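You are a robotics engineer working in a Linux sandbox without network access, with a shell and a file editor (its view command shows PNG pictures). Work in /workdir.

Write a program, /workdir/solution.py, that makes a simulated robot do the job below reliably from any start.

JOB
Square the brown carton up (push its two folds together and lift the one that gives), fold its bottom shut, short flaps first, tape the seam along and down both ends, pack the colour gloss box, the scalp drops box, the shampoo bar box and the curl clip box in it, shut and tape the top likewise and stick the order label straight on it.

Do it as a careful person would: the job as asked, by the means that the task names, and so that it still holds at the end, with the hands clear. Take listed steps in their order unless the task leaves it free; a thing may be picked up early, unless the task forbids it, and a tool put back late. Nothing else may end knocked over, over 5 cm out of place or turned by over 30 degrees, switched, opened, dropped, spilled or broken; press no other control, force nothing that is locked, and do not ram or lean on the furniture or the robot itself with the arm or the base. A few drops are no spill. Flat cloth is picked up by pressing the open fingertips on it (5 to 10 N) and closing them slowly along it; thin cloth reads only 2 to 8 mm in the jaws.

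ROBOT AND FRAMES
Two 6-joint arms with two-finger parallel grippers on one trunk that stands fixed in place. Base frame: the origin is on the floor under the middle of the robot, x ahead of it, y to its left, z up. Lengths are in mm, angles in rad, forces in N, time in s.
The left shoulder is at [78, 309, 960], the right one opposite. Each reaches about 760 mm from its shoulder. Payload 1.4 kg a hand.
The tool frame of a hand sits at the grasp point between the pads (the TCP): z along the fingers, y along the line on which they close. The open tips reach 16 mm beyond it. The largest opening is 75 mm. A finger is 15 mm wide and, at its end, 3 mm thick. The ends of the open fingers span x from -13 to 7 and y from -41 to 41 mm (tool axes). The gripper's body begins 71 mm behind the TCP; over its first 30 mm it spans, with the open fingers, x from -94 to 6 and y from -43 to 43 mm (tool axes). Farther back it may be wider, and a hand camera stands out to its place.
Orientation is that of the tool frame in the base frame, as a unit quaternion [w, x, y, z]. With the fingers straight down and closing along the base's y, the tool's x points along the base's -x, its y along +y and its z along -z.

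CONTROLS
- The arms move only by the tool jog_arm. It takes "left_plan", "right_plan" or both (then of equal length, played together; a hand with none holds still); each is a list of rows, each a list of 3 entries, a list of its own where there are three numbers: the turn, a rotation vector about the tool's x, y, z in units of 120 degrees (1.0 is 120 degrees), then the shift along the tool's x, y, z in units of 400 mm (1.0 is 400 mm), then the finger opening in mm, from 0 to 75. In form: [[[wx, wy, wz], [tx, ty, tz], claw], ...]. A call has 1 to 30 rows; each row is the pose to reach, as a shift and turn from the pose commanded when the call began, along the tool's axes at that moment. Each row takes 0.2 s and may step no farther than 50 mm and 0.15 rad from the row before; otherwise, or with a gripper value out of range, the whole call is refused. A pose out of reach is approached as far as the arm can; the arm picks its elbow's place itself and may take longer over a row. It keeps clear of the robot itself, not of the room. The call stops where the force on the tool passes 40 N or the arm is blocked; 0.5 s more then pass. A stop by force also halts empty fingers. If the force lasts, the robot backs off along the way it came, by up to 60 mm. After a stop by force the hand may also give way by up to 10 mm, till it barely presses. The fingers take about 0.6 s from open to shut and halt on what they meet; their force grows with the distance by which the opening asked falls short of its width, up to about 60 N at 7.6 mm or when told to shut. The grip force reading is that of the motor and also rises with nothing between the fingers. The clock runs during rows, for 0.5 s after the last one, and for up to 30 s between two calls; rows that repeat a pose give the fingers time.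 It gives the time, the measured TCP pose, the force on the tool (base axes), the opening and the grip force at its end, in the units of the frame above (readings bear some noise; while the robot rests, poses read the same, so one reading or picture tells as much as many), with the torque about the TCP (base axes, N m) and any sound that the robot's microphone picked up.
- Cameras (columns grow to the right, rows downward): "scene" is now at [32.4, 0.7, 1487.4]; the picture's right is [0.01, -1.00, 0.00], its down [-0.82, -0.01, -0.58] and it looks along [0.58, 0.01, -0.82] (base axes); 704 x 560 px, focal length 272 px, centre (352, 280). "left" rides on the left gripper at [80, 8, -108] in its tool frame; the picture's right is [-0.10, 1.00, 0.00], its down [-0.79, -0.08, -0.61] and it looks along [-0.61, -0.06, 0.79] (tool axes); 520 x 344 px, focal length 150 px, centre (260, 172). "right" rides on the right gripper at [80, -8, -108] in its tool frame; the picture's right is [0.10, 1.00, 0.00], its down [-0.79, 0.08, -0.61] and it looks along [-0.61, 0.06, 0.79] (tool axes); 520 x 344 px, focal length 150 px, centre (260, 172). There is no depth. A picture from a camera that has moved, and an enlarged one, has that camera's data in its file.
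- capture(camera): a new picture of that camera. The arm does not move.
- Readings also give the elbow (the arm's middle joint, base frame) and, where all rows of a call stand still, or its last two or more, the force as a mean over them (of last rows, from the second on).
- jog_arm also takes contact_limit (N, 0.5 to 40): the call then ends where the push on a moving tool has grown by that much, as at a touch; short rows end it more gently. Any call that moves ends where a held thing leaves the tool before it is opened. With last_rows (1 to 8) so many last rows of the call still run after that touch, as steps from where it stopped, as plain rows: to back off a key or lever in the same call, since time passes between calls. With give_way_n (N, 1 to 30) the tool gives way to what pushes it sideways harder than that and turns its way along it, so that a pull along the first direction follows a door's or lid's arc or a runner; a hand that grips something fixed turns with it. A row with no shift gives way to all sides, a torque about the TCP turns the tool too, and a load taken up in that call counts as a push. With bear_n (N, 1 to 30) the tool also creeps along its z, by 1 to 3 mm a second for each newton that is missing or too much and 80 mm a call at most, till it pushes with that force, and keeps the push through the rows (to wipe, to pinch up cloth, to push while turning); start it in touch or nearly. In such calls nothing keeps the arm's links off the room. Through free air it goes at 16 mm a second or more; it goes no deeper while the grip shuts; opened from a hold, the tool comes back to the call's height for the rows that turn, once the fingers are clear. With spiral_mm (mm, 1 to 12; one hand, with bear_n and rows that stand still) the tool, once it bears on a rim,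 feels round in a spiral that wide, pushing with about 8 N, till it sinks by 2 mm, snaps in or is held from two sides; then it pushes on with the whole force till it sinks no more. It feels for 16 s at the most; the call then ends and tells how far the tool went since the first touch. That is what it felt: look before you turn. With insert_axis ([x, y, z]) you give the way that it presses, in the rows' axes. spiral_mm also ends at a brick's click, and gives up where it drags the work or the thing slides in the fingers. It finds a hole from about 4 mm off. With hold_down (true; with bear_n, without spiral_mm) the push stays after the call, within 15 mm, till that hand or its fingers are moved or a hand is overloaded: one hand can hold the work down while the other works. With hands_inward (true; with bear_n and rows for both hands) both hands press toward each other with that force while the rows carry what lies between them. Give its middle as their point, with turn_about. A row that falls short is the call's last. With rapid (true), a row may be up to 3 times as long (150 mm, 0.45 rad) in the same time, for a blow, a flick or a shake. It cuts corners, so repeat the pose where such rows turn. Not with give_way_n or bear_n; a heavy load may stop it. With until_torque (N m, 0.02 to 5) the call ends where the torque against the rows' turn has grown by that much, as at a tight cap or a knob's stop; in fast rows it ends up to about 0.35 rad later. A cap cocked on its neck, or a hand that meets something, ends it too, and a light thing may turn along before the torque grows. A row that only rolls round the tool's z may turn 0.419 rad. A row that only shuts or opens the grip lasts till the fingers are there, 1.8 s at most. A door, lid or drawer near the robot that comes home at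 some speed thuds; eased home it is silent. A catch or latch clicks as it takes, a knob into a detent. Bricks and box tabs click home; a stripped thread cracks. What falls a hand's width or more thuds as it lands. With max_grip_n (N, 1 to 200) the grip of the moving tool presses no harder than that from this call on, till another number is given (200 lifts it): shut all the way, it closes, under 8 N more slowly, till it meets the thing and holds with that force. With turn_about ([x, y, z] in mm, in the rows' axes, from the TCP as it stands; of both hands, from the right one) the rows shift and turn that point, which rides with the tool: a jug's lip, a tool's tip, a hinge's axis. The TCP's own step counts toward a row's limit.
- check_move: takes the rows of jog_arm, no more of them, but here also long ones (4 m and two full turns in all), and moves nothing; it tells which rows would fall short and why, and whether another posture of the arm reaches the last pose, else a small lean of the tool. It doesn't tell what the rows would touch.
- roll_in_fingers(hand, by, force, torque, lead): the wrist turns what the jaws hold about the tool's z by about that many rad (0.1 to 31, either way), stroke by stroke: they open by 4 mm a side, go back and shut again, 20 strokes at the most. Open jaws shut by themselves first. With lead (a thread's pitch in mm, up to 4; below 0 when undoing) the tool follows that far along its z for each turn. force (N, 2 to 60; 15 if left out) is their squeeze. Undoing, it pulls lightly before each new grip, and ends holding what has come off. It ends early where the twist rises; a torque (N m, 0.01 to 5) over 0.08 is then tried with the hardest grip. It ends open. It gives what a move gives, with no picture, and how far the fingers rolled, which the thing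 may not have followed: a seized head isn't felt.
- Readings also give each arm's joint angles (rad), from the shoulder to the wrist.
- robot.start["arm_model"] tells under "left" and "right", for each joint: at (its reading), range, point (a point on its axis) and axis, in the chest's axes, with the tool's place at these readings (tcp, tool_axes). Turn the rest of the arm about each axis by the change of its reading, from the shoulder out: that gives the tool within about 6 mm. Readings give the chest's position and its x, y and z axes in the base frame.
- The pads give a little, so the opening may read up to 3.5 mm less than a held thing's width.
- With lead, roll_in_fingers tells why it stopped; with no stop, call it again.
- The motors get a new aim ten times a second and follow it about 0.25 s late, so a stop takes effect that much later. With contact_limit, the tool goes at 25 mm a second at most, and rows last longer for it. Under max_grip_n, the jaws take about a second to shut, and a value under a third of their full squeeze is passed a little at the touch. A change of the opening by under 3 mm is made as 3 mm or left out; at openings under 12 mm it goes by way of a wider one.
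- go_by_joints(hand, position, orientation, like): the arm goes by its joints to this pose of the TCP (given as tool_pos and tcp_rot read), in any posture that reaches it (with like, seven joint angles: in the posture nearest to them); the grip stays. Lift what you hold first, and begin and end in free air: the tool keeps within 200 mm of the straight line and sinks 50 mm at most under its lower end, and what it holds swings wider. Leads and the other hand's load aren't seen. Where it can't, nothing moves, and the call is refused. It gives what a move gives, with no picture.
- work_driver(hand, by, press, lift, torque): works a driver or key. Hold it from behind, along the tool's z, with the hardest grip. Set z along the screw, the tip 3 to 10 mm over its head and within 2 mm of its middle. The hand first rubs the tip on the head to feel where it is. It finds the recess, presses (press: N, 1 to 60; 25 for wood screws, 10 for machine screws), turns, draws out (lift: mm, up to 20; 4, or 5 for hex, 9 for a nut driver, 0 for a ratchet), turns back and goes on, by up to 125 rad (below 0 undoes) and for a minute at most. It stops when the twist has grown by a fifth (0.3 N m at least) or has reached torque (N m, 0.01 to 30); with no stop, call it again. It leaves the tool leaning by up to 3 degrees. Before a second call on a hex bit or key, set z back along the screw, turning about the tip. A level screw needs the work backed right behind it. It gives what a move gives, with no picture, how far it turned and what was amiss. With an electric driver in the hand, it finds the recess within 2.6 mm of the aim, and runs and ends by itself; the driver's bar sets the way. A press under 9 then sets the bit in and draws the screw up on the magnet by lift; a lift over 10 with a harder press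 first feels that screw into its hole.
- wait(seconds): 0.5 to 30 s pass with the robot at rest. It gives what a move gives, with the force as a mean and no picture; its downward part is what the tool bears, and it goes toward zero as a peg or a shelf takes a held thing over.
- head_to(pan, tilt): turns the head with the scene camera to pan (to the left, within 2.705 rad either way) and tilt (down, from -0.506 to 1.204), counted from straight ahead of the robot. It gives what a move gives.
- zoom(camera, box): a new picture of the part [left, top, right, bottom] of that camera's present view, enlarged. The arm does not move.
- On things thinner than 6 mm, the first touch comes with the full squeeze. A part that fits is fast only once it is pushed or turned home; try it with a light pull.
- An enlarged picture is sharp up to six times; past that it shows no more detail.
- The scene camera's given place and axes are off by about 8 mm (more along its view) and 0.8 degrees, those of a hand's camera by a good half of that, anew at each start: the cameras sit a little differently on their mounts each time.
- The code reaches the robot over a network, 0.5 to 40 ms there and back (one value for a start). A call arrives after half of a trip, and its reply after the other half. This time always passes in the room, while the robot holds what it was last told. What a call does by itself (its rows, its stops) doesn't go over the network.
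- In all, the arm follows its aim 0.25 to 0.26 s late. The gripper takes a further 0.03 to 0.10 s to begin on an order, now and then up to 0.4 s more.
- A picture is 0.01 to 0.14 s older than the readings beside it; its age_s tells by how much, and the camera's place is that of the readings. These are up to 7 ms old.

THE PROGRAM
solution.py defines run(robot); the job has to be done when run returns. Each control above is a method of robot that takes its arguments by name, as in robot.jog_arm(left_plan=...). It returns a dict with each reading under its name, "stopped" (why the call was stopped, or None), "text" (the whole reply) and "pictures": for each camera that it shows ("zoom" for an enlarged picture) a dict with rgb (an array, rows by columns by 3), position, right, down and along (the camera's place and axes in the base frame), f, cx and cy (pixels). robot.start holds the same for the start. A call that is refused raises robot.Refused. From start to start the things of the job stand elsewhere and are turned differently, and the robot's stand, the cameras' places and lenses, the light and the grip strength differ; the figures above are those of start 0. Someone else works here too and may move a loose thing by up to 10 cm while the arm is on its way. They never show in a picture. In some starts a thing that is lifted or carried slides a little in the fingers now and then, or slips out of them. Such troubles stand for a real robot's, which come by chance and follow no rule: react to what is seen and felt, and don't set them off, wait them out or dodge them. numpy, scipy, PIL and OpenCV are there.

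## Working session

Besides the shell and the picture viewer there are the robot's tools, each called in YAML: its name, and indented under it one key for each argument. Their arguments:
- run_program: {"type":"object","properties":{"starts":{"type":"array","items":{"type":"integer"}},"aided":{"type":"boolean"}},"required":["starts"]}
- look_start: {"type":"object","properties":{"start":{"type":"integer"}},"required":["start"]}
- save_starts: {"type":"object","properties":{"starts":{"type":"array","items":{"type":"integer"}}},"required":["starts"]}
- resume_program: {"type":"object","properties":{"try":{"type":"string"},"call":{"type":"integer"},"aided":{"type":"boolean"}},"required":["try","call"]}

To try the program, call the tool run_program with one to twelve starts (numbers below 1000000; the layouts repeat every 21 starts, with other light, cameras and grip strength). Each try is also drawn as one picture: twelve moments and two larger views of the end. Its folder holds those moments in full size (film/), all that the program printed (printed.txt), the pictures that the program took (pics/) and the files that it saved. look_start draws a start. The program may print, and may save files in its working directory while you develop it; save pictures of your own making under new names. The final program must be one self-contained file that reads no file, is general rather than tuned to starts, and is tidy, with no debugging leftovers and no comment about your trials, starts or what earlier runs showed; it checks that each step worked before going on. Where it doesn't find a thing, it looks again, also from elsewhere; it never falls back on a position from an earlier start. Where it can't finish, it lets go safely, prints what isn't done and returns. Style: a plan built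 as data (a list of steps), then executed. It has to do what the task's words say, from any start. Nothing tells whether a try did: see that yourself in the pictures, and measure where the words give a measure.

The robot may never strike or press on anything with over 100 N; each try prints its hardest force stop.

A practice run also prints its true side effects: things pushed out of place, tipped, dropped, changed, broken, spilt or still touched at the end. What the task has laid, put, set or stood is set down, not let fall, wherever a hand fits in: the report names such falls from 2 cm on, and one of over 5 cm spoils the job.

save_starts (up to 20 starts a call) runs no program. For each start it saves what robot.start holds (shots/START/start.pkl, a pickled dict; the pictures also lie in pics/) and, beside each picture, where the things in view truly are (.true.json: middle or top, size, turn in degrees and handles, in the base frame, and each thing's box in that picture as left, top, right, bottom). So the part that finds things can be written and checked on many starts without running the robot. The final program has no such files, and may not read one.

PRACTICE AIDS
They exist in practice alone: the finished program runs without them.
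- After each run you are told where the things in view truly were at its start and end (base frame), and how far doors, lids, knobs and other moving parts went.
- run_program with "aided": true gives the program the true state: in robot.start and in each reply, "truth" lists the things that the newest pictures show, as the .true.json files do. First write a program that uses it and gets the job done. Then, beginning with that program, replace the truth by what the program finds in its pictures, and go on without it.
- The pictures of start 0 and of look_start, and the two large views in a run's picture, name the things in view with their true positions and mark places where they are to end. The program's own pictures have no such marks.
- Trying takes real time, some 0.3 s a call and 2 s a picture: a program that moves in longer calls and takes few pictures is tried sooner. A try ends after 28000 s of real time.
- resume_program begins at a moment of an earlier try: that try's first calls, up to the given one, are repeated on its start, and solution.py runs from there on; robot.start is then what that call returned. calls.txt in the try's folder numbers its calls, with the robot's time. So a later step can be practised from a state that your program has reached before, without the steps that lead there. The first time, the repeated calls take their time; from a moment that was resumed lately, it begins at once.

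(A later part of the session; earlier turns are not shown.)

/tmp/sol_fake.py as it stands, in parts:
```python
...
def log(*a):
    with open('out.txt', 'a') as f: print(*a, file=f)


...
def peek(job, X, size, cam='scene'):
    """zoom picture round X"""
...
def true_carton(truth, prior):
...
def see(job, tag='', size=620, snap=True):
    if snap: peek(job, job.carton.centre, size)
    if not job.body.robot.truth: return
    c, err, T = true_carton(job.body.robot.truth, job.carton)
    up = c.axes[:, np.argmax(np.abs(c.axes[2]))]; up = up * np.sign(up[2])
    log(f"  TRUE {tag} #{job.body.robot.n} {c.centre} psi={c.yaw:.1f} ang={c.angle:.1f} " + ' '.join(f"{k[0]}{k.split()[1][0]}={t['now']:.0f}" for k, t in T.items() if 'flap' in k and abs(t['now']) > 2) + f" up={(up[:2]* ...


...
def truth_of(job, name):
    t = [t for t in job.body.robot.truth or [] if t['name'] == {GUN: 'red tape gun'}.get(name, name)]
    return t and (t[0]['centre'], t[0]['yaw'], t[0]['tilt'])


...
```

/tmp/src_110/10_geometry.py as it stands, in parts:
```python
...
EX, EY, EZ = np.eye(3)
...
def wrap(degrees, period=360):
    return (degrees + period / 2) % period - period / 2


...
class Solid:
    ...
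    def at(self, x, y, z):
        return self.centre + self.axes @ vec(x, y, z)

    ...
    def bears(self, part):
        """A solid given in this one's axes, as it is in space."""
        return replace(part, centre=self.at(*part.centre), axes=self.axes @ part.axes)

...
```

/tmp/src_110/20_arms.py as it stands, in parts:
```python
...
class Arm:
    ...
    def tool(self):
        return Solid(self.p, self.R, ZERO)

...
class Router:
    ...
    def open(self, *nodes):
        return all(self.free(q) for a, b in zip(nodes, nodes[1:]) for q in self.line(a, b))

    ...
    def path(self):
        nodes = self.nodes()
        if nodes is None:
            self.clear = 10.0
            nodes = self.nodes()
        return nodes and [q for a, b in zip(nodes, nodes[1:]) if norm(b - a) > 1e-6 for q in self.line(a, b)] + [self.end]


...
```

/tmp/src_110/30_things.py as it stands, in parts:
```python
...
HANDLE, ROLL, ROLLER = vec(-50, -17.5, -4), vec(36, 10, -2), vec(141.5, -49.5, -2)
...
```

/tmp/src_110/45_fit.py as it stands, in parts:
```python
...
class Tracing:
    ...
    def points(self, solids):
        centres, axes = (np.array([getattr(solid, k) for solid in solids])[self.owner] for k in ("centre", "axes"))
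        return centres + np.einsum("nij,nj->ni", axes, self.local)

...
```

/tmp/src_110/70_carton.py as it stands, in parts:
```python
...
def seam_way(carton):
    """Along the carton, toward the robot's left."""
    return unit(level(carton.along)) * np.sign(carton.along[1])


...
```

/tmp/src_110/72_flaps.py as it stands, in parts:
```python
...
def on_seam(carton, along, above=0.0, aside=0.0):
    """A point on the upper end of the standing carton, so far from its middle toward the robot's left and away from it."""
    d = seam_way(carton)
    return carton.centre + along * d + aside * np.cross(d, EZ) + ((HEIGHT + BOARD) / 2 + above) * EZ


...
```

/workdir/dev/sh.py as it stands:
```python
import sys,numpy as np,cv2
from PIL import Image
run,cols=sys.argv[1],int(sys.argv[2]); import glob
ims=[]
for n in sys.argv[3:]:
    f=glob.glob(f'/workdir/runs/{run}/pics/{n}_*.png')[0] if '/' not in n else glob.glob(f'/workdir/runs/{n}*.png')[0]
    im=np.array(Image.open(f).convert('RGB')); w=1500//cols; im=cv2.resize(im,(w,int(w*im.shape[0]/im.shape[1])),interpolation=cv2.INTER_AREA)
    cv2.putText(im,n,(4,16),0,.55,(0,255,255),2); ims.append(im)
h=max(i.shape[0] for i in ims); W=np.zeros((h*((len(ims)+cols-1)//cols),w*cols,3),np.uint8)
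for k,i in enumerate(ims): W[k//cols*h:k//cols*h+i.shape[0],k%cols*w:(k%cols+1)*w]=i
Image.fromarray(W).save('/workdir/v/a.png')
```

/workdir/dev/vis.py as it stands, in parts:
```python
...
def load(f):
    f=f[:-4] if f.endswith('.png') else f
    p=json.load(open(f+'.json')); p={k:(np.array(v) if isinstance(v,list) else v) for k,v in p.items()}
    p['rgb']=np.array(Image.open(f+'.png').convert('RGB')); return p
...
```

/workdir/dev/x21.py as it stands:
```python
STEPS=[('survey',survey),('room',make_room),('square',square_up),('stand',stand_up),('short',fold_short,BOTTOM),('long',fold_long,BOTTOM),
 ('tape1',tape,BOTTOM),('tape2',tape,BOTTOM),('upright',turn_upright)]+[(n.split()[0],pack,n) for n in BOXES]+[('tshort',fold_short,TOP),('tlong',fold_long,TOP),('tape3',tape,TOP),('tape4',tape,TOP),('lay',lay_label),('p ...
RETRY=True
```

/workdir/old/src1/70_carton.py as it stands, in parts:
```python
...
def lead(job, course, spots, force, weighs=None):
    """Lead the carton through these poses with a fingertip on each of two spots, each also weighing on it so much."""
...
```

```bash
cd /workdir; sed -n 155,330p src/64_carry.py; grep -n "^def bring" -B42 -A32 src/70_carton.py
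```

```text
            break
    body.move(**{hand: free.moved(25 * EZ)}, step=8, exact=1, tag='free')
    body.move(**{hand: [free.moved(shift) for shift in shifts[-2::-1]]}, step=15)


def put_back(job):
    """Set the held thing down where it was taken from, or as near there as there is room."""
    held, solids, others = job.held, job.solids(), job.solids("table")

    def checks(goal):
        parts = bulk_of(held.name, goal)
        yield min(job.on_table(parts) - job.on_table([held.origin]), job.on_table(parts), 0) / 10 + 1
        yield clearance(parts, others) / 5
        yield from (4 * ease for ease in job.body.eases(held.hand, [(held.at(goal).moved(shift), solids) for shift in way_down(job, goal)], True))

    goals = [(norm(shift) / 400, held.origin.moved(shift)) for shift in grid((-150, 151, 30), (-150, 151, 30), (0, 1, 1))]
    put(job, best_of(goals, checks)[0])


def carry(job, name, hand, hold, goal):
    log('carry', name, hand, hold.p, hold.R[:, 2].round(2).tolist(), place_of(job.things[name]), '->', place_of(goal))
    take(job, name, hand, hold)
    put(job, goal)


def plan_drag(job, name, courses):
    """On the gun's hub only a steep finger is safe from slipping off."""
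    among, options = (job.solids(), job.solids(name)), downward(24 if name == GUN else 48)
    return job.aim(lambda h, R: [(touching(courses[h][k], -EZ, R), among[k]) for k in (0, -1)], dict.fromkeys(courses, options))


def drag(job, name, courses, force):
    """Drag a thing over the table with a fingertip of one or both hands pressed on it, through each hand's points and, as it trails, a little beyond."""
    courses = {h: [*points, points[-1] + (points[-1] - points[0]) * 10 / max(norm(points[-1] - points[0]), 12)] for h, points in courses.items()}
    body, R = job.body, feasible(plan_drag(job, name, courses), f"drag the {name}")

    def at(k, push):
        return {h: touching(points[k], -EZ, R[h], push) for h, points in courses.items()}

    job.travel(**at(0, -35))
    body.move(**at(0, -8), exact=2)
    body.move(**at(0, force), hold=1, tag='press')
    body.move(**{h: [touching(b, -EZ, R[h], force).moved(ZERO, force * (0.3 * unit(b - a + 1e-6) - EZ)) for a, b in zip(points, points[1:])]
                 for h, points in courses.items()}, step=6, hold=1, tag='slid')
    body.move(**at(-1, 0))
    body.move(**at(-1, -40))


def drag_by(job, name, shift):
    """Drag a box by its top, or the gun by its hub, with the hand that is better placed."""
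    thing = job.things[name]
    top, force = (thing.at(*ROLL + 29 * EZ), 12) if name == GUN else (thing.at(0, 0, thing.size[2] / 2), 8)
    points = [top - 6 * unit(shift), top + shift - 6 * unit(shift)]
    hand = max(SIDE, key=lambda h: plan_drag(job, name, {h: points})[1] - max(norm(p - shoulder_of(h)) for p in points) / 300)
    drag(job, name, {hand: points}, force)
    job.things[name] = thing.moved(shift)


def draw_near(job, name, goals):
    """Drag a thing to where a hand can carry it on to one of these goals, or at least toward the robot."""
    thing, others = job.things[name], job.solids(name, "table")

    def checks(shift):
        yield job.on_table(bulk_of(name, thing.moved(shift))) / 15
        yield from (clearance(bulk_of(name, thing.moved(f * shift)), others) / 8 for f in (0.3, 0.6, 1))
        yield max(best_carry(job, name, thing.moved(shift), goals, enough=0.6)[1], -shift[0] / 500)

    shifts = [far * heading(way) for far in (60, 100, 140) for way in range(100, 261, 20)]
    shift = feasible(best_of([(norm(shift) / 600, shift) for shift in shifts], checks, 0.6), f"get at the {name}")
    log('draw near', name, thing.centre, shift)
    drag_by(job, name, shift)


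def handy_places(job, name, lane):
    """Free places for a box left of this line, each with its cost: the least where the left hand can take it aslant to pack it."""
    (near, _), (_, left) = job.top()
    size, others, goals = job.things[name].size, job.solids(name, "table"), []
    for x, y, turn in grid((near + 40, max(640, near + 300), 20), (lane + 20, min(left - 20, lane + 400), 20), (-20, 21, 20)):
        out = vec(x, y, 0) - level(shoulder_of("left"))
        spot = standing(x, y, TABLE, azimuth(out) - 90 + turn, size)
        if job.on_table([spot]) > 10 and spot.corners()[:, 1].min() > lane and (room := clearance([spot], others)) > 14:
            cost = max(abs(norm(out) - 420) - 70, 0) / 300 + abs(turn) / 200 + np.interp(room, (14, 26, 80), (1.2, 0.04, 0.13)) + (left - y) / 1500
            goals += either_way(spot, cost + 1 - least(hold_eases(job, name, spot, "left", on_box(size, 0.15, 45, -1), 1)))
    return goals


def plan_aside(job, name):
    return best_carry(job, name, job.things[name], handy_places(job, name, job.lane), enough=0.9)


def set_aside(job, name):
    """One move of a box toward a place left of the carton's work: a carry there, a carry to where the left hand can take it on, or a drag."""
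    how, ease = plan_aside(job, name)
    if ease < 0.25:
        halfway = [(cost, goal) for cost, goal in handy_places(job, name, job.lane - 250) if cost < 1.2 and goal.centre[1] < job.lane + 40]
        how, ease = best_carry(job, name, job.things[name], halfway, enough=0.9)
    if ease < 0.25:
        draw_near(job, name, halfway)
    else:
        carry(job, name, *how)
    find(job, name)


def make_room(job):
    """Choose where the carton is to be worked on and where to be packed, and set the boxes that lie in its way aside."""
    fixed, near = job.solids("carton", "table", *BOXES), job.top()[0, 0]
    wanted = vec(420, -150) + max(near - 335, 0) * vec(1, 0.8)

    def checks(xy):
        yield (gaps(np.array([(*xy, z, 0) for z in (760, 820, 900)]), fixed).min() - 140) / 30

    spots = grid((near + 85, wanted[0] + 1, 5), (-250, -50, 10))
    job.work_spot = feasible(best_of([(norm(xy - wanted) / 300, xy) for xy in spots], checks), "stand the carton on the table")
    ahead = max(near + 65, 380) - shoulder_of("left")[0]
    job.packing_spot = shoulder_of("left")[:2] + vec(ahead, -np.sqrt(PACKING_REACH**2 - ahead**2))
    job.lane = max(job.work_spot[1] + 190, job.packing_spot[1] + 165, job.carton.creases()[0][1] + 100)
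    log('spots', job.work_spot, job.packing_spot, 'lane', job.lane)
    for name in BOXES:
        find(job, name)
    for _ in range(12):
        strays = [name for name in BOXES if job.things[name].corners()[:, 1].min() < job.lane - 12]
        if not strays:
            return
        set_aside(job, max(strays, key=lambda name: plan_aside(job, name)[1] - job.things[name].centre[0] / 5000))
    raise Failed("the boxes do not get out of the way")


235-    strays: float = 10.0
236-
237-    def touch(self, hand, R, k, push):
238-        there, (place, way) = self.course[k], self.spots[hand]
239-        tip = touching(there.shell.at(*place), there.axes @ way, R, push)
240-        return replace(tip, force=tip.force - self.weighs[min(k, len(self.weighs) - 1)] * EZ) if push > 0 else tip
241-
242-    def plan(self, job):
243-        """The tool axes for each hand, and the ease."""
244-        last, around = len(self.course) - 1, job.solids("carton")
245-        room = min(clearance(there.solids(), job.solids("carton", "table")) for there in self.course[last // 2:]) / self.strays
246-        if room < 0:
247-            return None, room
248-        marks = [(0, -25), (last, -25)] + [(k, 0) for k in {0, last // 3, 2 * last // 3, last}]
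249-        among = [around + self.course[k].solids() for k, _ in marks]
250-        options = {h: [R for R in downward(72) if min(R[:, 2] @ there.axes @ way for there in self.course) > 0.25] for h, (_, way) in self.spots.items()}
251-        R, ease = job.aim(lambda h, axes: [(self.touch(h, axes, *mark), solids) for mark, solids in zip(marks, among)], options)
252-        return R, min(ease, room)
253-
254-    def run(self, job):
255-        body, last, R = job.body, len(self.course) - 1, feasible(self.plan(job), "lead the carton")
256-
257-        def both(stations, push):
258-            return {h: [self.touch(h, R[h], k, push) for k in stations] for h in SIDE}
259-
260-        job.travel(**{h: self.touch(h, R[h], 0, -25) for h in SIDE})
261-        body.move(**both([0], -7), exact=2, tag='near')
262-        body.move(**both([0], self.force), step=4, hold=1)
263-        for k in range(1, last + 1, 3):
264-            body.move(**both(range(k, min(k + 3, last + 1)), self.force), step=10, hold=1)
265-        body.move(**both([last], 0), step=4)
266-        body.move(**both([last], -25), step=8)
267-        job.carton = self.course[-1]
268-
269-
270-def shoving(start, xy, twist, axis, lift, height=22):
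271-    course = [start.placed(*start.centre[:2] + f * (xy - start.centre[:2]), start.yaw + f * twist)
272-              for f in np.linspace(0, 1, 4 + int(abs(twist) / 12))]
273-    course[1:-1] = [replace(there, centre=there.centre + lift * EZ) for there in course[1:-1]]
274-    return Lead(course, pinch_spots(start, axis, start.centre + height * EZ), 4 + len(start.goods) / 4)
275-
276-
277:def bring(job, xy, yaw, slack=20):
278-    """Slide and turn the carton to this place, a stroke at a time, each by a pair of walls that face the hands.
279-
280-    Where it stands well over the table's edge, on which it could catch, it is lifted a little. The fuller it is, the more it trails the fingers.
281-    """
282-    for _ in range(8):
283-        start = job.carton
284-        turn, shift = (yaw - start.yaw + 100) % 360 - 100, xy - start.centre[:2]
285-        if abs(turn) < slack / 3 and norm(shift) < slack:
286-            return
287-        trail = len(start.goods) / len(BOXES)
288-        turn, aim = turn + trail * np.clip(turn, -7, 7), xy + trail * np.clip(shift[0], -11, 11) * vec(1, 0)
289-        options, lift = [], 9 * (job.on_table(start.solids()) < -35)
290-        for axis in (0, 1):
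291-            line = azimuth(start.axes[:, axis]) % 180
292-            if abs(start.axes[2, axis]) < 0.1 and 25 < line < 155:
293-                twists = {float(np.clip(turn, min(limit - line, 0), max(180 - limit - line, 0))) for limit in (32, 42, 52, 62)}
294-                options += [(abs(turn - twist) / 100 + abs(line + twist / 2 - 90) / 1000, shoving(start, aim, twist, axis, lift))
295-                            for twist in twists if abs(twist) > 10 or twist == turn]
296-        feasible(best_of(options, lambda lead: [lead.plan(job)[1]], 0.6), "turn the carton").run(job)
297-        measure(job, shear=1)
298-    raise Failed("the carton does not get to its place")
299-
300-
301-def seam_way(carton):
302-    """Along the carton, toward the robot's left."""
303-    return unit(level(carton.along)) * np.sign(carton.along[1])
304-
305-
306-def nearest_yaw(carton, yaw):
307-    return carton.yaw + wrap(yaw - carton.yaw, 180)
308-
309-
```

```bash
cd /workdir; for d in runs/10[138]_start*; do awk -v d=$(basename $d) '/== upright done/{f=1} f&&/^carry colour/{c=$0} f&&/^  lower/{l=l" | "$0} /== colour done/{if(f){gsub(/  lower #[0-9]+ t=[0-9.]+ l tip=\[[^]]*\] /,"",l); gsub(/ re=\[[^]]*\] w=[0-9.]+/,"",l); gsub(/carry colour gloss box/,"",c); print d, c, l}; f=0}' $d/out.txt; done | tr -s ' ' | cut -c1-230
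```

```text
103_start69 left [ 0. -26.2 14.3] [0.0, -0.71, -0.71] [466.2 230.5 80.2] -> [ 466.8 -100.7 18.7] | e=[ 0.7 -1.5 4.9] | e=[ 0.5 -0.4 0.4] | e=[ 1.3 1.9 -1.5] | e=[-1.5 0.2 0.3]
103_start70 left [ 0. 26.2 14.3] [0.0, 0.71, -0.71] [399.9 278.8 -12.5] -> [ 424.3 -135. -164.9] | e=[-0.2 -0.2 0.6] | e=[-0.3 1.8 -2.7] | e=[ 0.7 -0.6 -0.2] | e=[ 0.9 -2.7 3.4]
103_start71 left [ 0. -26.2 14.3] [0.0, -0.71, -0.71] [547.7 307.8 82.2] -> [468. -97.7 15. ] | e=[-0.2 0.2 -1.7] | e=[0.4 0.6 0.3] | e=[ 0.6 0.2 -1.3] | e=[-4.6 2.1 -5.1]
103_start72 left [ 0. 26.2 14.3] [0.0, 0.71, -0.71] [529.6 195.4 -67.1] -> [ 452.1 -112.9 -163.5] | e=[-0.9 -0.6 -0.9] | e=[-1.1 0.5 -0.7] | e=[-1. 1. -1.5] | e=[ 0.4 0.4 -0.3]
103_start73 left [ 0. -26.2 14.3] [0.0, -0.71, -0.71] [402.4 146.9 66.5] -> [ 428.8 -135.6 15. ] | e=[0.4 0. 0.6] | e=[-0.1 0.3 -0.6] | e=[-1.2 0.6 -1.9] | e=[-1.1 1.7 -1.7]
103_start75 left [ 0. -26.2 14.3] [0.0, -0.71, -0.71] [358. 244.1 13.9] -> [ 414.7 -135.7 15.2] | e=[1.5 0.2 2.2] | e=[0.4 0.2 1. ] | e=[ 0.1 -0.5 -0.1] | e=[-0.3 0.4 1.3]
103_start76 left [ 0. -26.2 14.3] [0.0, -0.71, -0.71] [361.3 148. -3.8] -> [ 415.4 -136.3 14.1] | e=[-0.6 0. 0.7] | e=[-0.7 0.2 -1.8] | e=[ 0.9 -0.2 -0.9] | e=[-0.4 0.3 -0.8]
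103_start77 left [ 0. 26.2 14.3] [0.0, 0.71, -0.71] [567.8 158. -59.6] -> [ 455.6 -111.5 -163.7] | e=[ 1.4 1.1 -4.4] | e=[-0.1 0.4 1.1] | e=[-1.1 0.9 -0.8] | e=[ 0.7 -1.2 0.4]
103_start78 left [ 0. 26.2 14.3] [0.0, 0.71, -0.71] [418.5 251.7 -82.8] -> [ 424.6 -131.4 -164.6] | e=[-0.7 1.8 -2.8] | e=[ 0.1 -0.3 -0.8] | e=[ 0.2 -0.9 0.5] | e=[ 2.4 -3.4 4. ]
103_start79 left [ 0. -26.2 14.3] [0.0, -0.71, -0.71] [424.7 149.3 78.9] -> [ 425.3 -132. 14.4] | e=[ 0.1 0.5 -2.8] | e=[ 0.7 -0.3 -0. ] | e=[-0.3 0.2 0.2] | e=[-0.2 -0. -2.2]
103_start84 left [ 0. -26.2 14.3] [0.0, -0.71, -0.71] [465.8 216.2 6.6] -> [499.6 -58.7 13.7] | e=[0.7 0.4 0.4] | e=[ 1.3 -1.5 1.8] | e=[-0.3 -1.3 0.5] | e=[ 0.3 -0. -0.7]
108_start80 left [ 0. -26.2 14.3] [0.0, -0.71, -0.71] [385.1 362.9 82.9] -> [ 420.2 -133.7 16. ] | e=[-2.4 0.9 -5.8] | e=[ 0.2 0.1 -1.2] | e=[-0.4 -0.4 0.6] | e=[-0.8 0.3 -0.5]
108_start81 left [ 0. 26.2 14.3] [0.0, 0.71, -0.71] [ 622.4 298.2 -110.7] -> [ 457.2 -102. -163.7] | e=[ 0.3 -0.6 0.5] | e=[ 1.3 -0.8 -0.1] | e=[-1.4 0.5 -5.2] | e=[-0.8 -0.3 -2.1] | e=[-0.7 -0.8 -0.7] | e=[1.5 0.3 0.9]
108_start82 left [ 0. 26.2 14.3] [0.0, 0.71, -0.71] [433.9 159. -66. ] -> [ 430.7 -134.3 -163.9] | e=[-0.3 -1.7 0.8] | e=[ 0.6 -1.8 2.6] | e=[-0.7 -0.3 -0.7] | e=[ 0.5 0.7 -0.9]
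108_start83 left [ 0. -26.2 14.3] [0.0, -0.71, -0.71] [606.7 236.4 65.1] -> [ 464.2 -107.1 16.8] | e=[-0.9 0.7 -3.3] | e=[ 0.1 -0.1 0.5] | e=[ 1. -0.4 0.2] | e=[-0.5 -1. 0.9]
108_start85 left [ 0. 26.2 14.3] [0.0, 0.71, -0.71] [452.1 146.3 -93.1] -> [ 418.1 -133.1 -164. ] | e=[-0.2 -0.2 1. ] | e=[ 1.3 -2. 2.3] | e=[-0.8 0.9 -2. ] | e=[-0.9 0.4 1.1] | e=[-0.6 -1.4 1. ] | e=[0.5 1. 0.7]
108_start86 left [ 0. -26.2 14.3] [0.0, -0.71, -0.71] [537.1 347.9 116. ] -> [ 431.1 -131.3 15. ] | e=[ 1.3 -0. -0.2] | e=[-2.4 1.7 -3.2] | e=[-1.9 0. -0.2] | e=[ 0.7 -0.1 0.9]
108_start87 left [ 0. -26.2 14.3] [0.0, -0.71, -0.71] [484.5 272.1 65.2] -> [ 460. -108.4 15.8] | e=[ 0.5 -0.2 1. ] | e=[-1.3 0.2 -2.2] | e=[ 1.6 -1.9 6.5] | e=[-0.8 -2.4 0.4]
108_start88 left [ 0. -26.2 14.3] [0.0, -0.71, -0.71] [286.9 120.5 4. ] -> [ 420.6 -135.5 16.4] | e=[-2.1 -1.5 -1.7] | e=[ 1.1 -0.2 0.6] | e=[-0.2 0.7 -0.3] | e=[-3.6 2.9 -4.7]
108_start89 left [ 0. -26.2 14.3] [0.0, -0.71, -0.71] [413. 143.3 24.4] -> [ 448.7 -114.9 15.8] | e=[-0.2 0.1 1.2] | e=[3. 0.9 3.4] | e=[ 0.1 -1.8 1.7] | e=[-1.2 1.7 -1.4]
108_start90 left [ 0. -26.2 14.3] [0.0, -0.71, -0.71] [424.7 249.9 82. ] -> [ 465.7 -104.2 16.4] | e=[-0.2 0.2 -2.9] | e=[-0.9 0.7 -4.7] | e=[ 0.9 -0.3 -0.5] | e=[0.7 0.1 1.7]
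108_start91 left [ 0. 26.2 14.3] [0.0, 0.71, -0.71] [396.2 278.4 -12.4] -> [ 428.5 -129.9 -164.2] | e=[-0.8 0.7 -1. ] | e=[-0. 0.4 -1.6] | e=[-2.1 -1.3 -1.9] | e=[-0.2 0.9 -0.3]
108_start92 left [ 0. -26.2 14.3] [0.0, -0.71, -0.71] [550.4 309.1 81.9] -> [468.6 -97.3 16.1] | e=[-0.1 -0.1 0.1] | e=[-0.9 -0.1 0.6] | e=[-0.4 -0.9 0.8] | e=[-1.6 3.6 -2.9]
```

```bash
cd /workdir; cat > /tmp/t2.py <<'EOF'
import glob,os,subprocess,json
out=[]
for k in range(93,105):
    fs=sorted((int(os.path.basename(f).split('_')[0]),f) for f in glob.glob(f'/workdir/runs/110_start{k}/pics/*left.json'))
    hits=[(n,json.load(open(f))) for n,f in fs if n>600]
    hits=[(n,j) for n,j in hits if j['along'][1]<-.9 and j['position'][2]>950]
    for n,j in hits[:4 if k==100 else 1]:
        print(k,n,j['position'],j['along'],j['right'])
        if k in (95,96,97,99,101,103,104,100,102): out.append(f'110_start{k}/pics/{n}_')
subprocess.run(['python3','dev/sh.py','x','4']+out)
EOF
python3 /tmp/t2.py
```

```text
93 949 [433.0, 18.3, 978.7] [0.2471, -0.9577, -0.1472] [0.9596, 0.2207, 0.1745]
94 880 [402.2, -11.8, 981.0] [0.261, -0.9498, -0.1723] [0.9589, 0.2346, 0.1598]
95 851 [388.5, -18.5, 984.8] [0.2168, -0.9718, -0.093] [0.964, 0.1981, 0.1776]
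96 742 [405.8, -9.7, 980.3] [0.1875, -0.9657, -0.1793] [0.9808, 0.1739, 0.0888]
97 797 [392.7, -19.4, 991.4] [0.2128, -0.9758, -0.0511] [0.9658, 0.2022, 0.1622]
98 735 [445.2, 6.5, 980.5] [0.1868, -0.9742, -0.1265] [0.9653, 0.1581, 0.2082]
99 721 [407.4, -5.7, 982.7] [0.1974, -0.9673, -0.1598] [0.9756, 0.1779, 0.1284]
100 906 [392.0, -22.9, 992.4] [0.2109, -0.9754, -0.064] [0.9549, 0.1915, 0.2272]
100 961 [392.9, -26.3, 995.1] [0.2029, -0.9781, -0.0466] [0.9537, 0.1865, 0.2359]
100 1018 [391.9, -23.7, 995.0] [0.2162, -0.9745, -0.0599] [0.9524, 0.1971, 0.2323]
100 1075 [392.9, -24.1, 994.6] [0.2219, -0.9737, -0.0526] [0.9494, 0.2035, 0.2394]
101 728 [397.9, -12.6, 981.8] [0.2115, -0.9708, -0.114] [0.97, 0.1941, 0.1461]
102 754 [421.5, 3.0, 980.6] [0.2857, -0.9512, -0.116] [0.9531, 0.2693, 0.1386]
103 798 [387.2, -21.1, 984.9] [0.2767, -0.953, -0.123] [0.9549, 0.2584, 0.1461]
104 733 [432.8, 7.7, 984.5] [0.2805, -0.9576, -0.0651] [0.9487, 0.2663, 0.1709]
```

View /workdir/v/a.png

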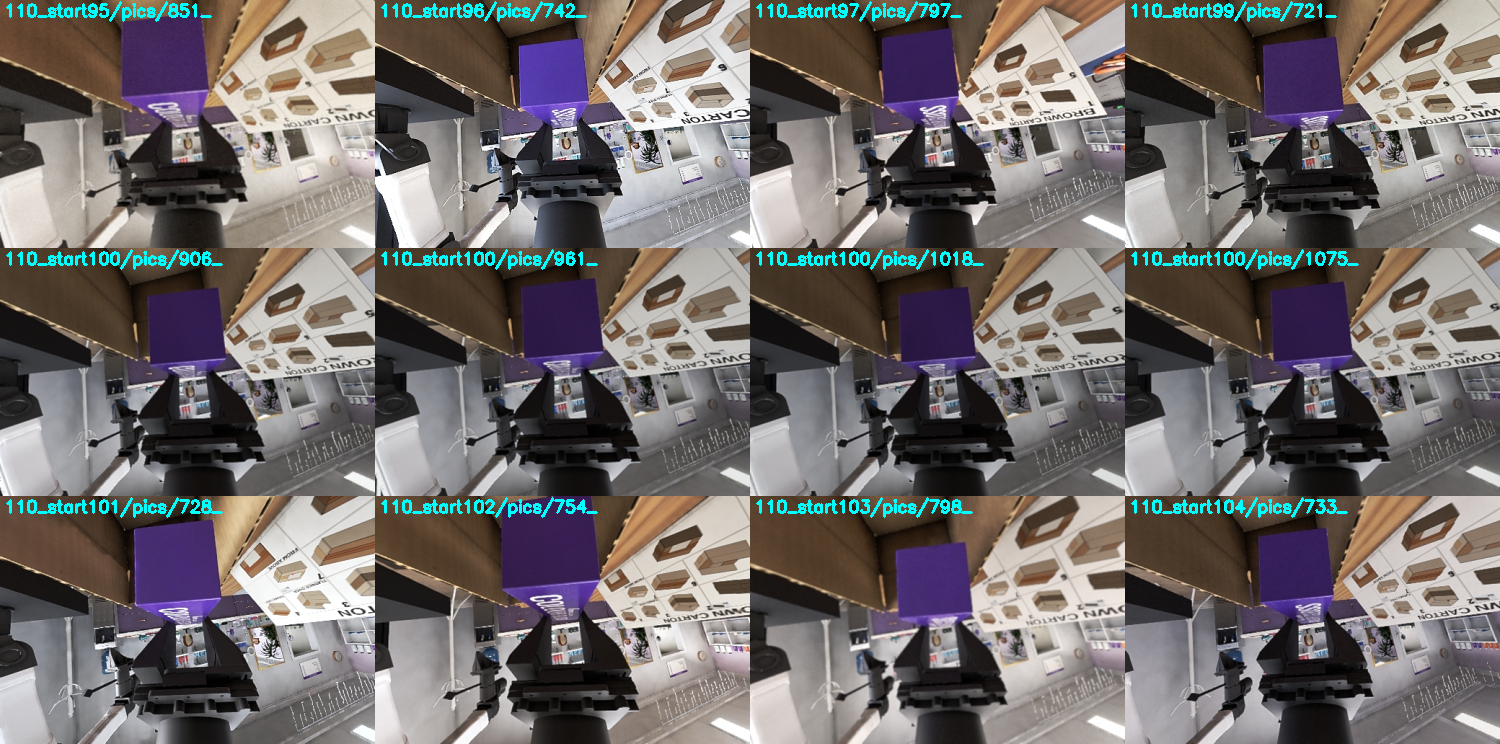

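```bash
cd /workdir; sed -n 120,260p dev/harness.py | cut -c1-330; cat dev/mk.sh; python3 - <<'EOF'
import json,glob
j=json.load(open(glob.glob('/workdir/shots/13/pics/*scene.true.json')[0]))
print([t for t in (j if isinstance(j,list) else j['things']) if 'gun' in t['name']])
EOF
```

```text
    return c, score


_measure = measure
def measure(job, *a, **k):
    was = job.carton; SCORES.clear()
    try: c = _measure(job, *a, **k)
    except Failed: log('  unseen', SCORES); see(job, snap=False); raise
    log(f"  seen #{job.body.robot.n} {brief(c)} s={SCORES} moved={c.centre[:2] - was.centre[:2]} {wrap(c.yaw - was.yaw):.1f}")
    see(job, snap=False)
    return c


def seat_truth(job, seat):
    t = truth_of(job, job.held.name)
    if t: log('      true', t, 'est', job.body.arms[job.held.hand].tool.bears(seat).centre, 'was', job.body.arms[job.held.hand].tool.bears(job.held.seat).centre)


def truth_of(job, name):
    t = [t for t in job.body.robot.truth or [] if t['name'] == {GUN: 'red tape gun'}.get(name, name)]
    return t and (t[0]['centre'], t[0]['yaw'], t[0]['tilt'])


def recorded(name):
    f = globals()[name]
    def g(job, *a, **k):
        if isinstance(job.body.robot.r, object) and hasattr(job.body.robot.r, 'zoom'):
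            last = job.body.last; job.body.last = {k: v for k, v in last.items() if k not in ('pictures', 'truth', 'arm_model', 'text')}
            with open('cases.txt', 'a') as out: out.write(base64.b64encode(pickle.dumps((name, job.body.robot.n, freeze((job, a, k))))).decode() + '\n')
            job.body.last = last
        return f(job, *a, **k)
    globals()[name] = g


for _name in ('measure', 'find', 'seen_from', 'reseat'): recorded(_name)


def run(robot):
    g = globals()
    first = 0
    log('cwd', __import__('os').getcwd(), sorted(robot.start)[:30])
    if g.get('STATE'):
        first, n, job = pickle.loads(base64.b64decode(STATE))
        job = thaw(job); job.body.robot = Proxy(robot, n)
    else:
        job = Job(Proxy(robot))
    names = [s[0] for s in STEPS]
    if isinstance(first, str): first = names.index(first) + 1
    for name, step, *args in STEPS[first:]:
        t0 = time.process_time()
        try:
            if not g.get('RETRY'): step(job, *args)
            elif not attempt(job, Step(name, step, tuple(args))): print('failed in', name); return
        except Exception:
            log(traceback.format_exc()[-700:]); print('failed in', name); return
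        log(f"== {name} done #{job.body.robot.n} t={job.body.last['t']} cpu={time.process_time() - t0:.1f}")
        job.body.last = {k: v for k, v in job.body.last.items() if k not in ('pictures', 'truth', 'arm_model')}
        with open(f'state_{name}.txt', 'w') as f:
            f.write(f"{job.body.robot.n} " + base64.b64encode(pickle.dumps((name, job.body.robot.n, freeze(job)))).decode())


def freeze(o):
    if isinstance(o, Proxy): return None
    if isinstance(o, Eyes): return ('__obj__', 'Eyes', freeze(dict(mounts=o.mounts, whole={k: replace(p, rgb=p.rgb.shape, hidden=None) for k, p in o.whole.items()})))
    if isinstance(o, np.ndarray): return ('__array__', o.tolist(), o.shape, str(o.dtype))
    if isinstance(o, dict): return {k: freeze(v) for k, v in o.items()}
    if isinstance(o, list): return [freeze(v) for v in o]
    if isinstance(o, tuple): return tuple(freeze(v) for v in o)
    if isinstance(o, np.generic): return o.item()
    if isinstance(o, type({}.keys())): return list(o)
    if type(o).__name__ in globals() and hasattr(o, '__dict__'): return ('__obj__', type(o).__name__, freeze(vars(o)))
    return o


def thaw(o):
    if isinstance(o, tuple) and o and isinstance(o[0], str) and o[0] == '__array__': return np.array(o[1], o[3]).reshape(o[2])
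    if isinstance(o, tuple) and o and isinstance(o[0], str) and o[0] == '__obj__':
        x = object.__new__(globals()[o[1]]); x.__dict__.update(thaw(o[2]))
        if isinstance(x, Picture): x.rgb = np.zeros(x.rgb, np.uint8)
        if isinstance(x, Job) and hasattr(x, 'eyes'): x.eyes.body = x.body
        if isinstance(x, Body): x.left, x.right = x.arms['left'], x.arms['right']
        return x
    if isinstance(o, dict): return {k: thaw(v) for k, v in o.items()}
    if isinstance(o, list): return [thaw(v) for v in o]
    if isinstance(o, tuple): return tuple(thaw(v) for v in o)
    return o



#!/bin/bash
# mk.sh experiment.py [run step] : solution.py = src/* + harness + experiment (+ the state after that step of that run)
cd /workdir
cat src/[1-8]*.py dev/harness.py $1 > solution.py
if [ -n "$2" ]; then d=$(ls -d runs/$2*); read n s < $d/state_$3.txt; echo "STATE='$s'" >> solution.py; echo "resume $(basename $d) call $n: $(grep "^$n " $d/calls.txt)"; fi
python3 -m py_compile solution.py; date
[]
```

```bash
cd /workdir; cat > dev/diag.py <<'EOF'
def roller_report(job, tag=''):
    arm = job.body.right; gun = arm.tool.bears(job.held.seat); c = job.carton; d = seam_way(c)
    F = np.column_stack([d, np.cross(d, EZ), EZ]); o = on_seam(c, 0)
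    force = np.array(job.body.last['right_force'])
    peek(job, gun.at(*ROLLER), 420)
    T = job.body.robot.truth
    text = f"  ROLLER {tag} model {(gun.at(*ROLLER) - o) @ F} centre {(gun.centre - o) @ F} axis {np.degrees(gun.axes[:, 2] @ F)[::2]} F={force @ F} lag={np.degrees(arm.command - arm.q - arm.lead(arm.goal, arm.q))} sense={arm.sense} band={np.degrees(arm.band).round(1).tolist()}"
    if T:
        tc = true_carton(T, c)[0]; d = seam_way(tc); F = np.column_stack([d, np.cross(d, EZ), EZ]); o = on_seam(tc, 0)
        g = [t for t in T if 'gun' in t['name']]
        if g: text += f"\n      TRUE centre {(g[0]['centre'] - o) @ F} carton off {tc.centre - c.centre} {wrap(tc.yaw - c.yaw):.1f} " + str({k: v for k, v in g[0].items() if k not in ('name', 'box', 'size', 'centre')})
    log(text)


_roll_on = roll_on
def roll_on(job, points, **pace):
    _roll_on(job, points, **pace)
    if points[-1][1] == 12: roller_report(job, points[-1])


_put = put
def put(job, goal):
    try: _put(job, goal)
    except Failed:
        see(job, 'put failed', 450); job.body.robot.capture(camera='left'); job.body.robot.capture(camera='right')
        log('  PUT', job.body.last['left_force'], job.body.last['left_torque'], truth_of(job, job.held.name) if job.held else None, goal.centre)
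        raise


EOF
(cat dev/diag.py dev/x21.py; echo "STEPS=STEPS[:10]") > dev/x33.py; dev/mk.sh dev/x33.py; grep -n "^def on_seam" -A6 src/*.py; grep -n "^def stand_up" -A22 src/70_carton.py; grep -n "^def turn_upright" -B28 -A22 src/*.py | cut -d- -f3- | cut -c1-200
```

```text
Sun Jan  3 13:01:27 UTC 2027
src/72_flaps.py:228:def on_seam(carton, along, above=0.0, aside=0.0):
src/72_flaps.py-229-    """A point on the upper end of the standing carton, so far from its middle toward the robot's left and away from it."""
src/72_flaps.py-230-    d = seam_way(carton)
src/72_flaps.py-231-    return carton.centre + along * d + aside * np.cross(d, EZ) + ((HEIGHT + BOARD) / 2 + above) * EZ
src/72_flaps.py-232-
src/72_flaps.py-233-
src/72_flaps.py-234-def hold_shut(job, end, beside, force=14):
206:def stand_up(job):
207-    before = []
208-    for _ in range(4):
209-        start = measure(job, *before, *skewed(job.carton), shear=3)
210-        if start.axes[2, 2] < -0.9 and norm(start.centre[:2] - job.work_spot) < 65 and abs(wrap(start.yaw - WORK_YAW, 180)) < 20:
211-            return
212-        lead_by_flap(job, start)
213-        before = [start]
214-    raise Failed("the carton does not stay standing")
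215-
216-
217-def pinch_spots(carton, axis, point):
218-    """Spots on the two walls across this axis of the carton, in line with this point, for the hand on either side:
219-    each one's place and the way into its wall, in the carton's axes."""
220-    side, spots = np.sign(carton.axes[1, axis]), {}
221-    for hand in SIDE:
222-        wall = max(map(carton.wall, WALLS), key=lambda wall: -side * SIDE[hand] * wall.axes[:, 1] @ carton.axes[:, axis])
223-        inward = wall.axes[:, 1]
224-        spots[hand] = (point - ((point - wall.centre) @ inward + BOARD / 2) * inward - carton.centre) @ carton.axes, inward @ carton.axes
225-    return spots
226-
227-
228-@dataclass
def seam_way(carton):
    """Along the carton, toward the robot's left."""
    return unit(level(carton.along)) * np.sign(carton.along[1])


def nearest_yaw(carton, yaw):
    return carton.yaw + wrap(yaw - carton.yaw, 180)


def tipping(start):
    """The carton tips away from the robot onto its next face, held by its end walls near their upper far corner."""
    axis = seam_way(start)
    away = np.cross(axis, EZ)

    def extent(carton):
        spread = np.vstack([solid.corners() for solid in carton.solids()])
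        return (spread @ away).max(), spread[spread[:, 2] < TABLE + 1.5] @ away

    far, course = extent(start)[0], []
    for angle in (0, 6, 14, 24, 34, 45, 57, 70, 82, 90):
        there = start.put(start.centre[:2], rot(axis, angle) @ start.axes)
        out, feet = extent(there)
        shift = min(far - (feet.max() if angle < 90 else feet.min()), far + 100 - out)
        course.append(replace(there, centre=there.centre + shift * away))
    corner = max(start.wall("left").corners(), key=lambda point: point @ (away + EZ))
    return Lead(course, pinch_spots(start, 0, corner - 16 * (away + EZ)), 5, (0, 1.5, 1.5, 1.5, 1, 0.5), 45)


src/70_carton.py:329:def turn_upright(job):
    """Tip the carton over twice, each time from a place with room behind it."""
    for _ in range(4):
        start = measure(job)
        if start.axes[2, 2] > 0.9:
            return
        near = job.top()[0, 0] + 62
        places = [start.placed(x, job.work_spot[1] + dy, nearest_yaw(start, yaw)) for x, dy, yaw in product((max(near, 370), near), (0, -40, 40, -80), (90, 100))]
        options = [(0.1 + 0.01 * k, there) for k, there in enumerate(places)] + [(0, start)]
        there = feasible(best_of(options, lambda there: [tipping(there).plan(job)[1]], 0.6), "tip the carton over")
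        bring(job, there.centre[:2], there.yaw, 15)
        before = job.carton
        tipping(before).run(job)
        measure(job, before)
    raise Failed("the carton does not tip over")
```

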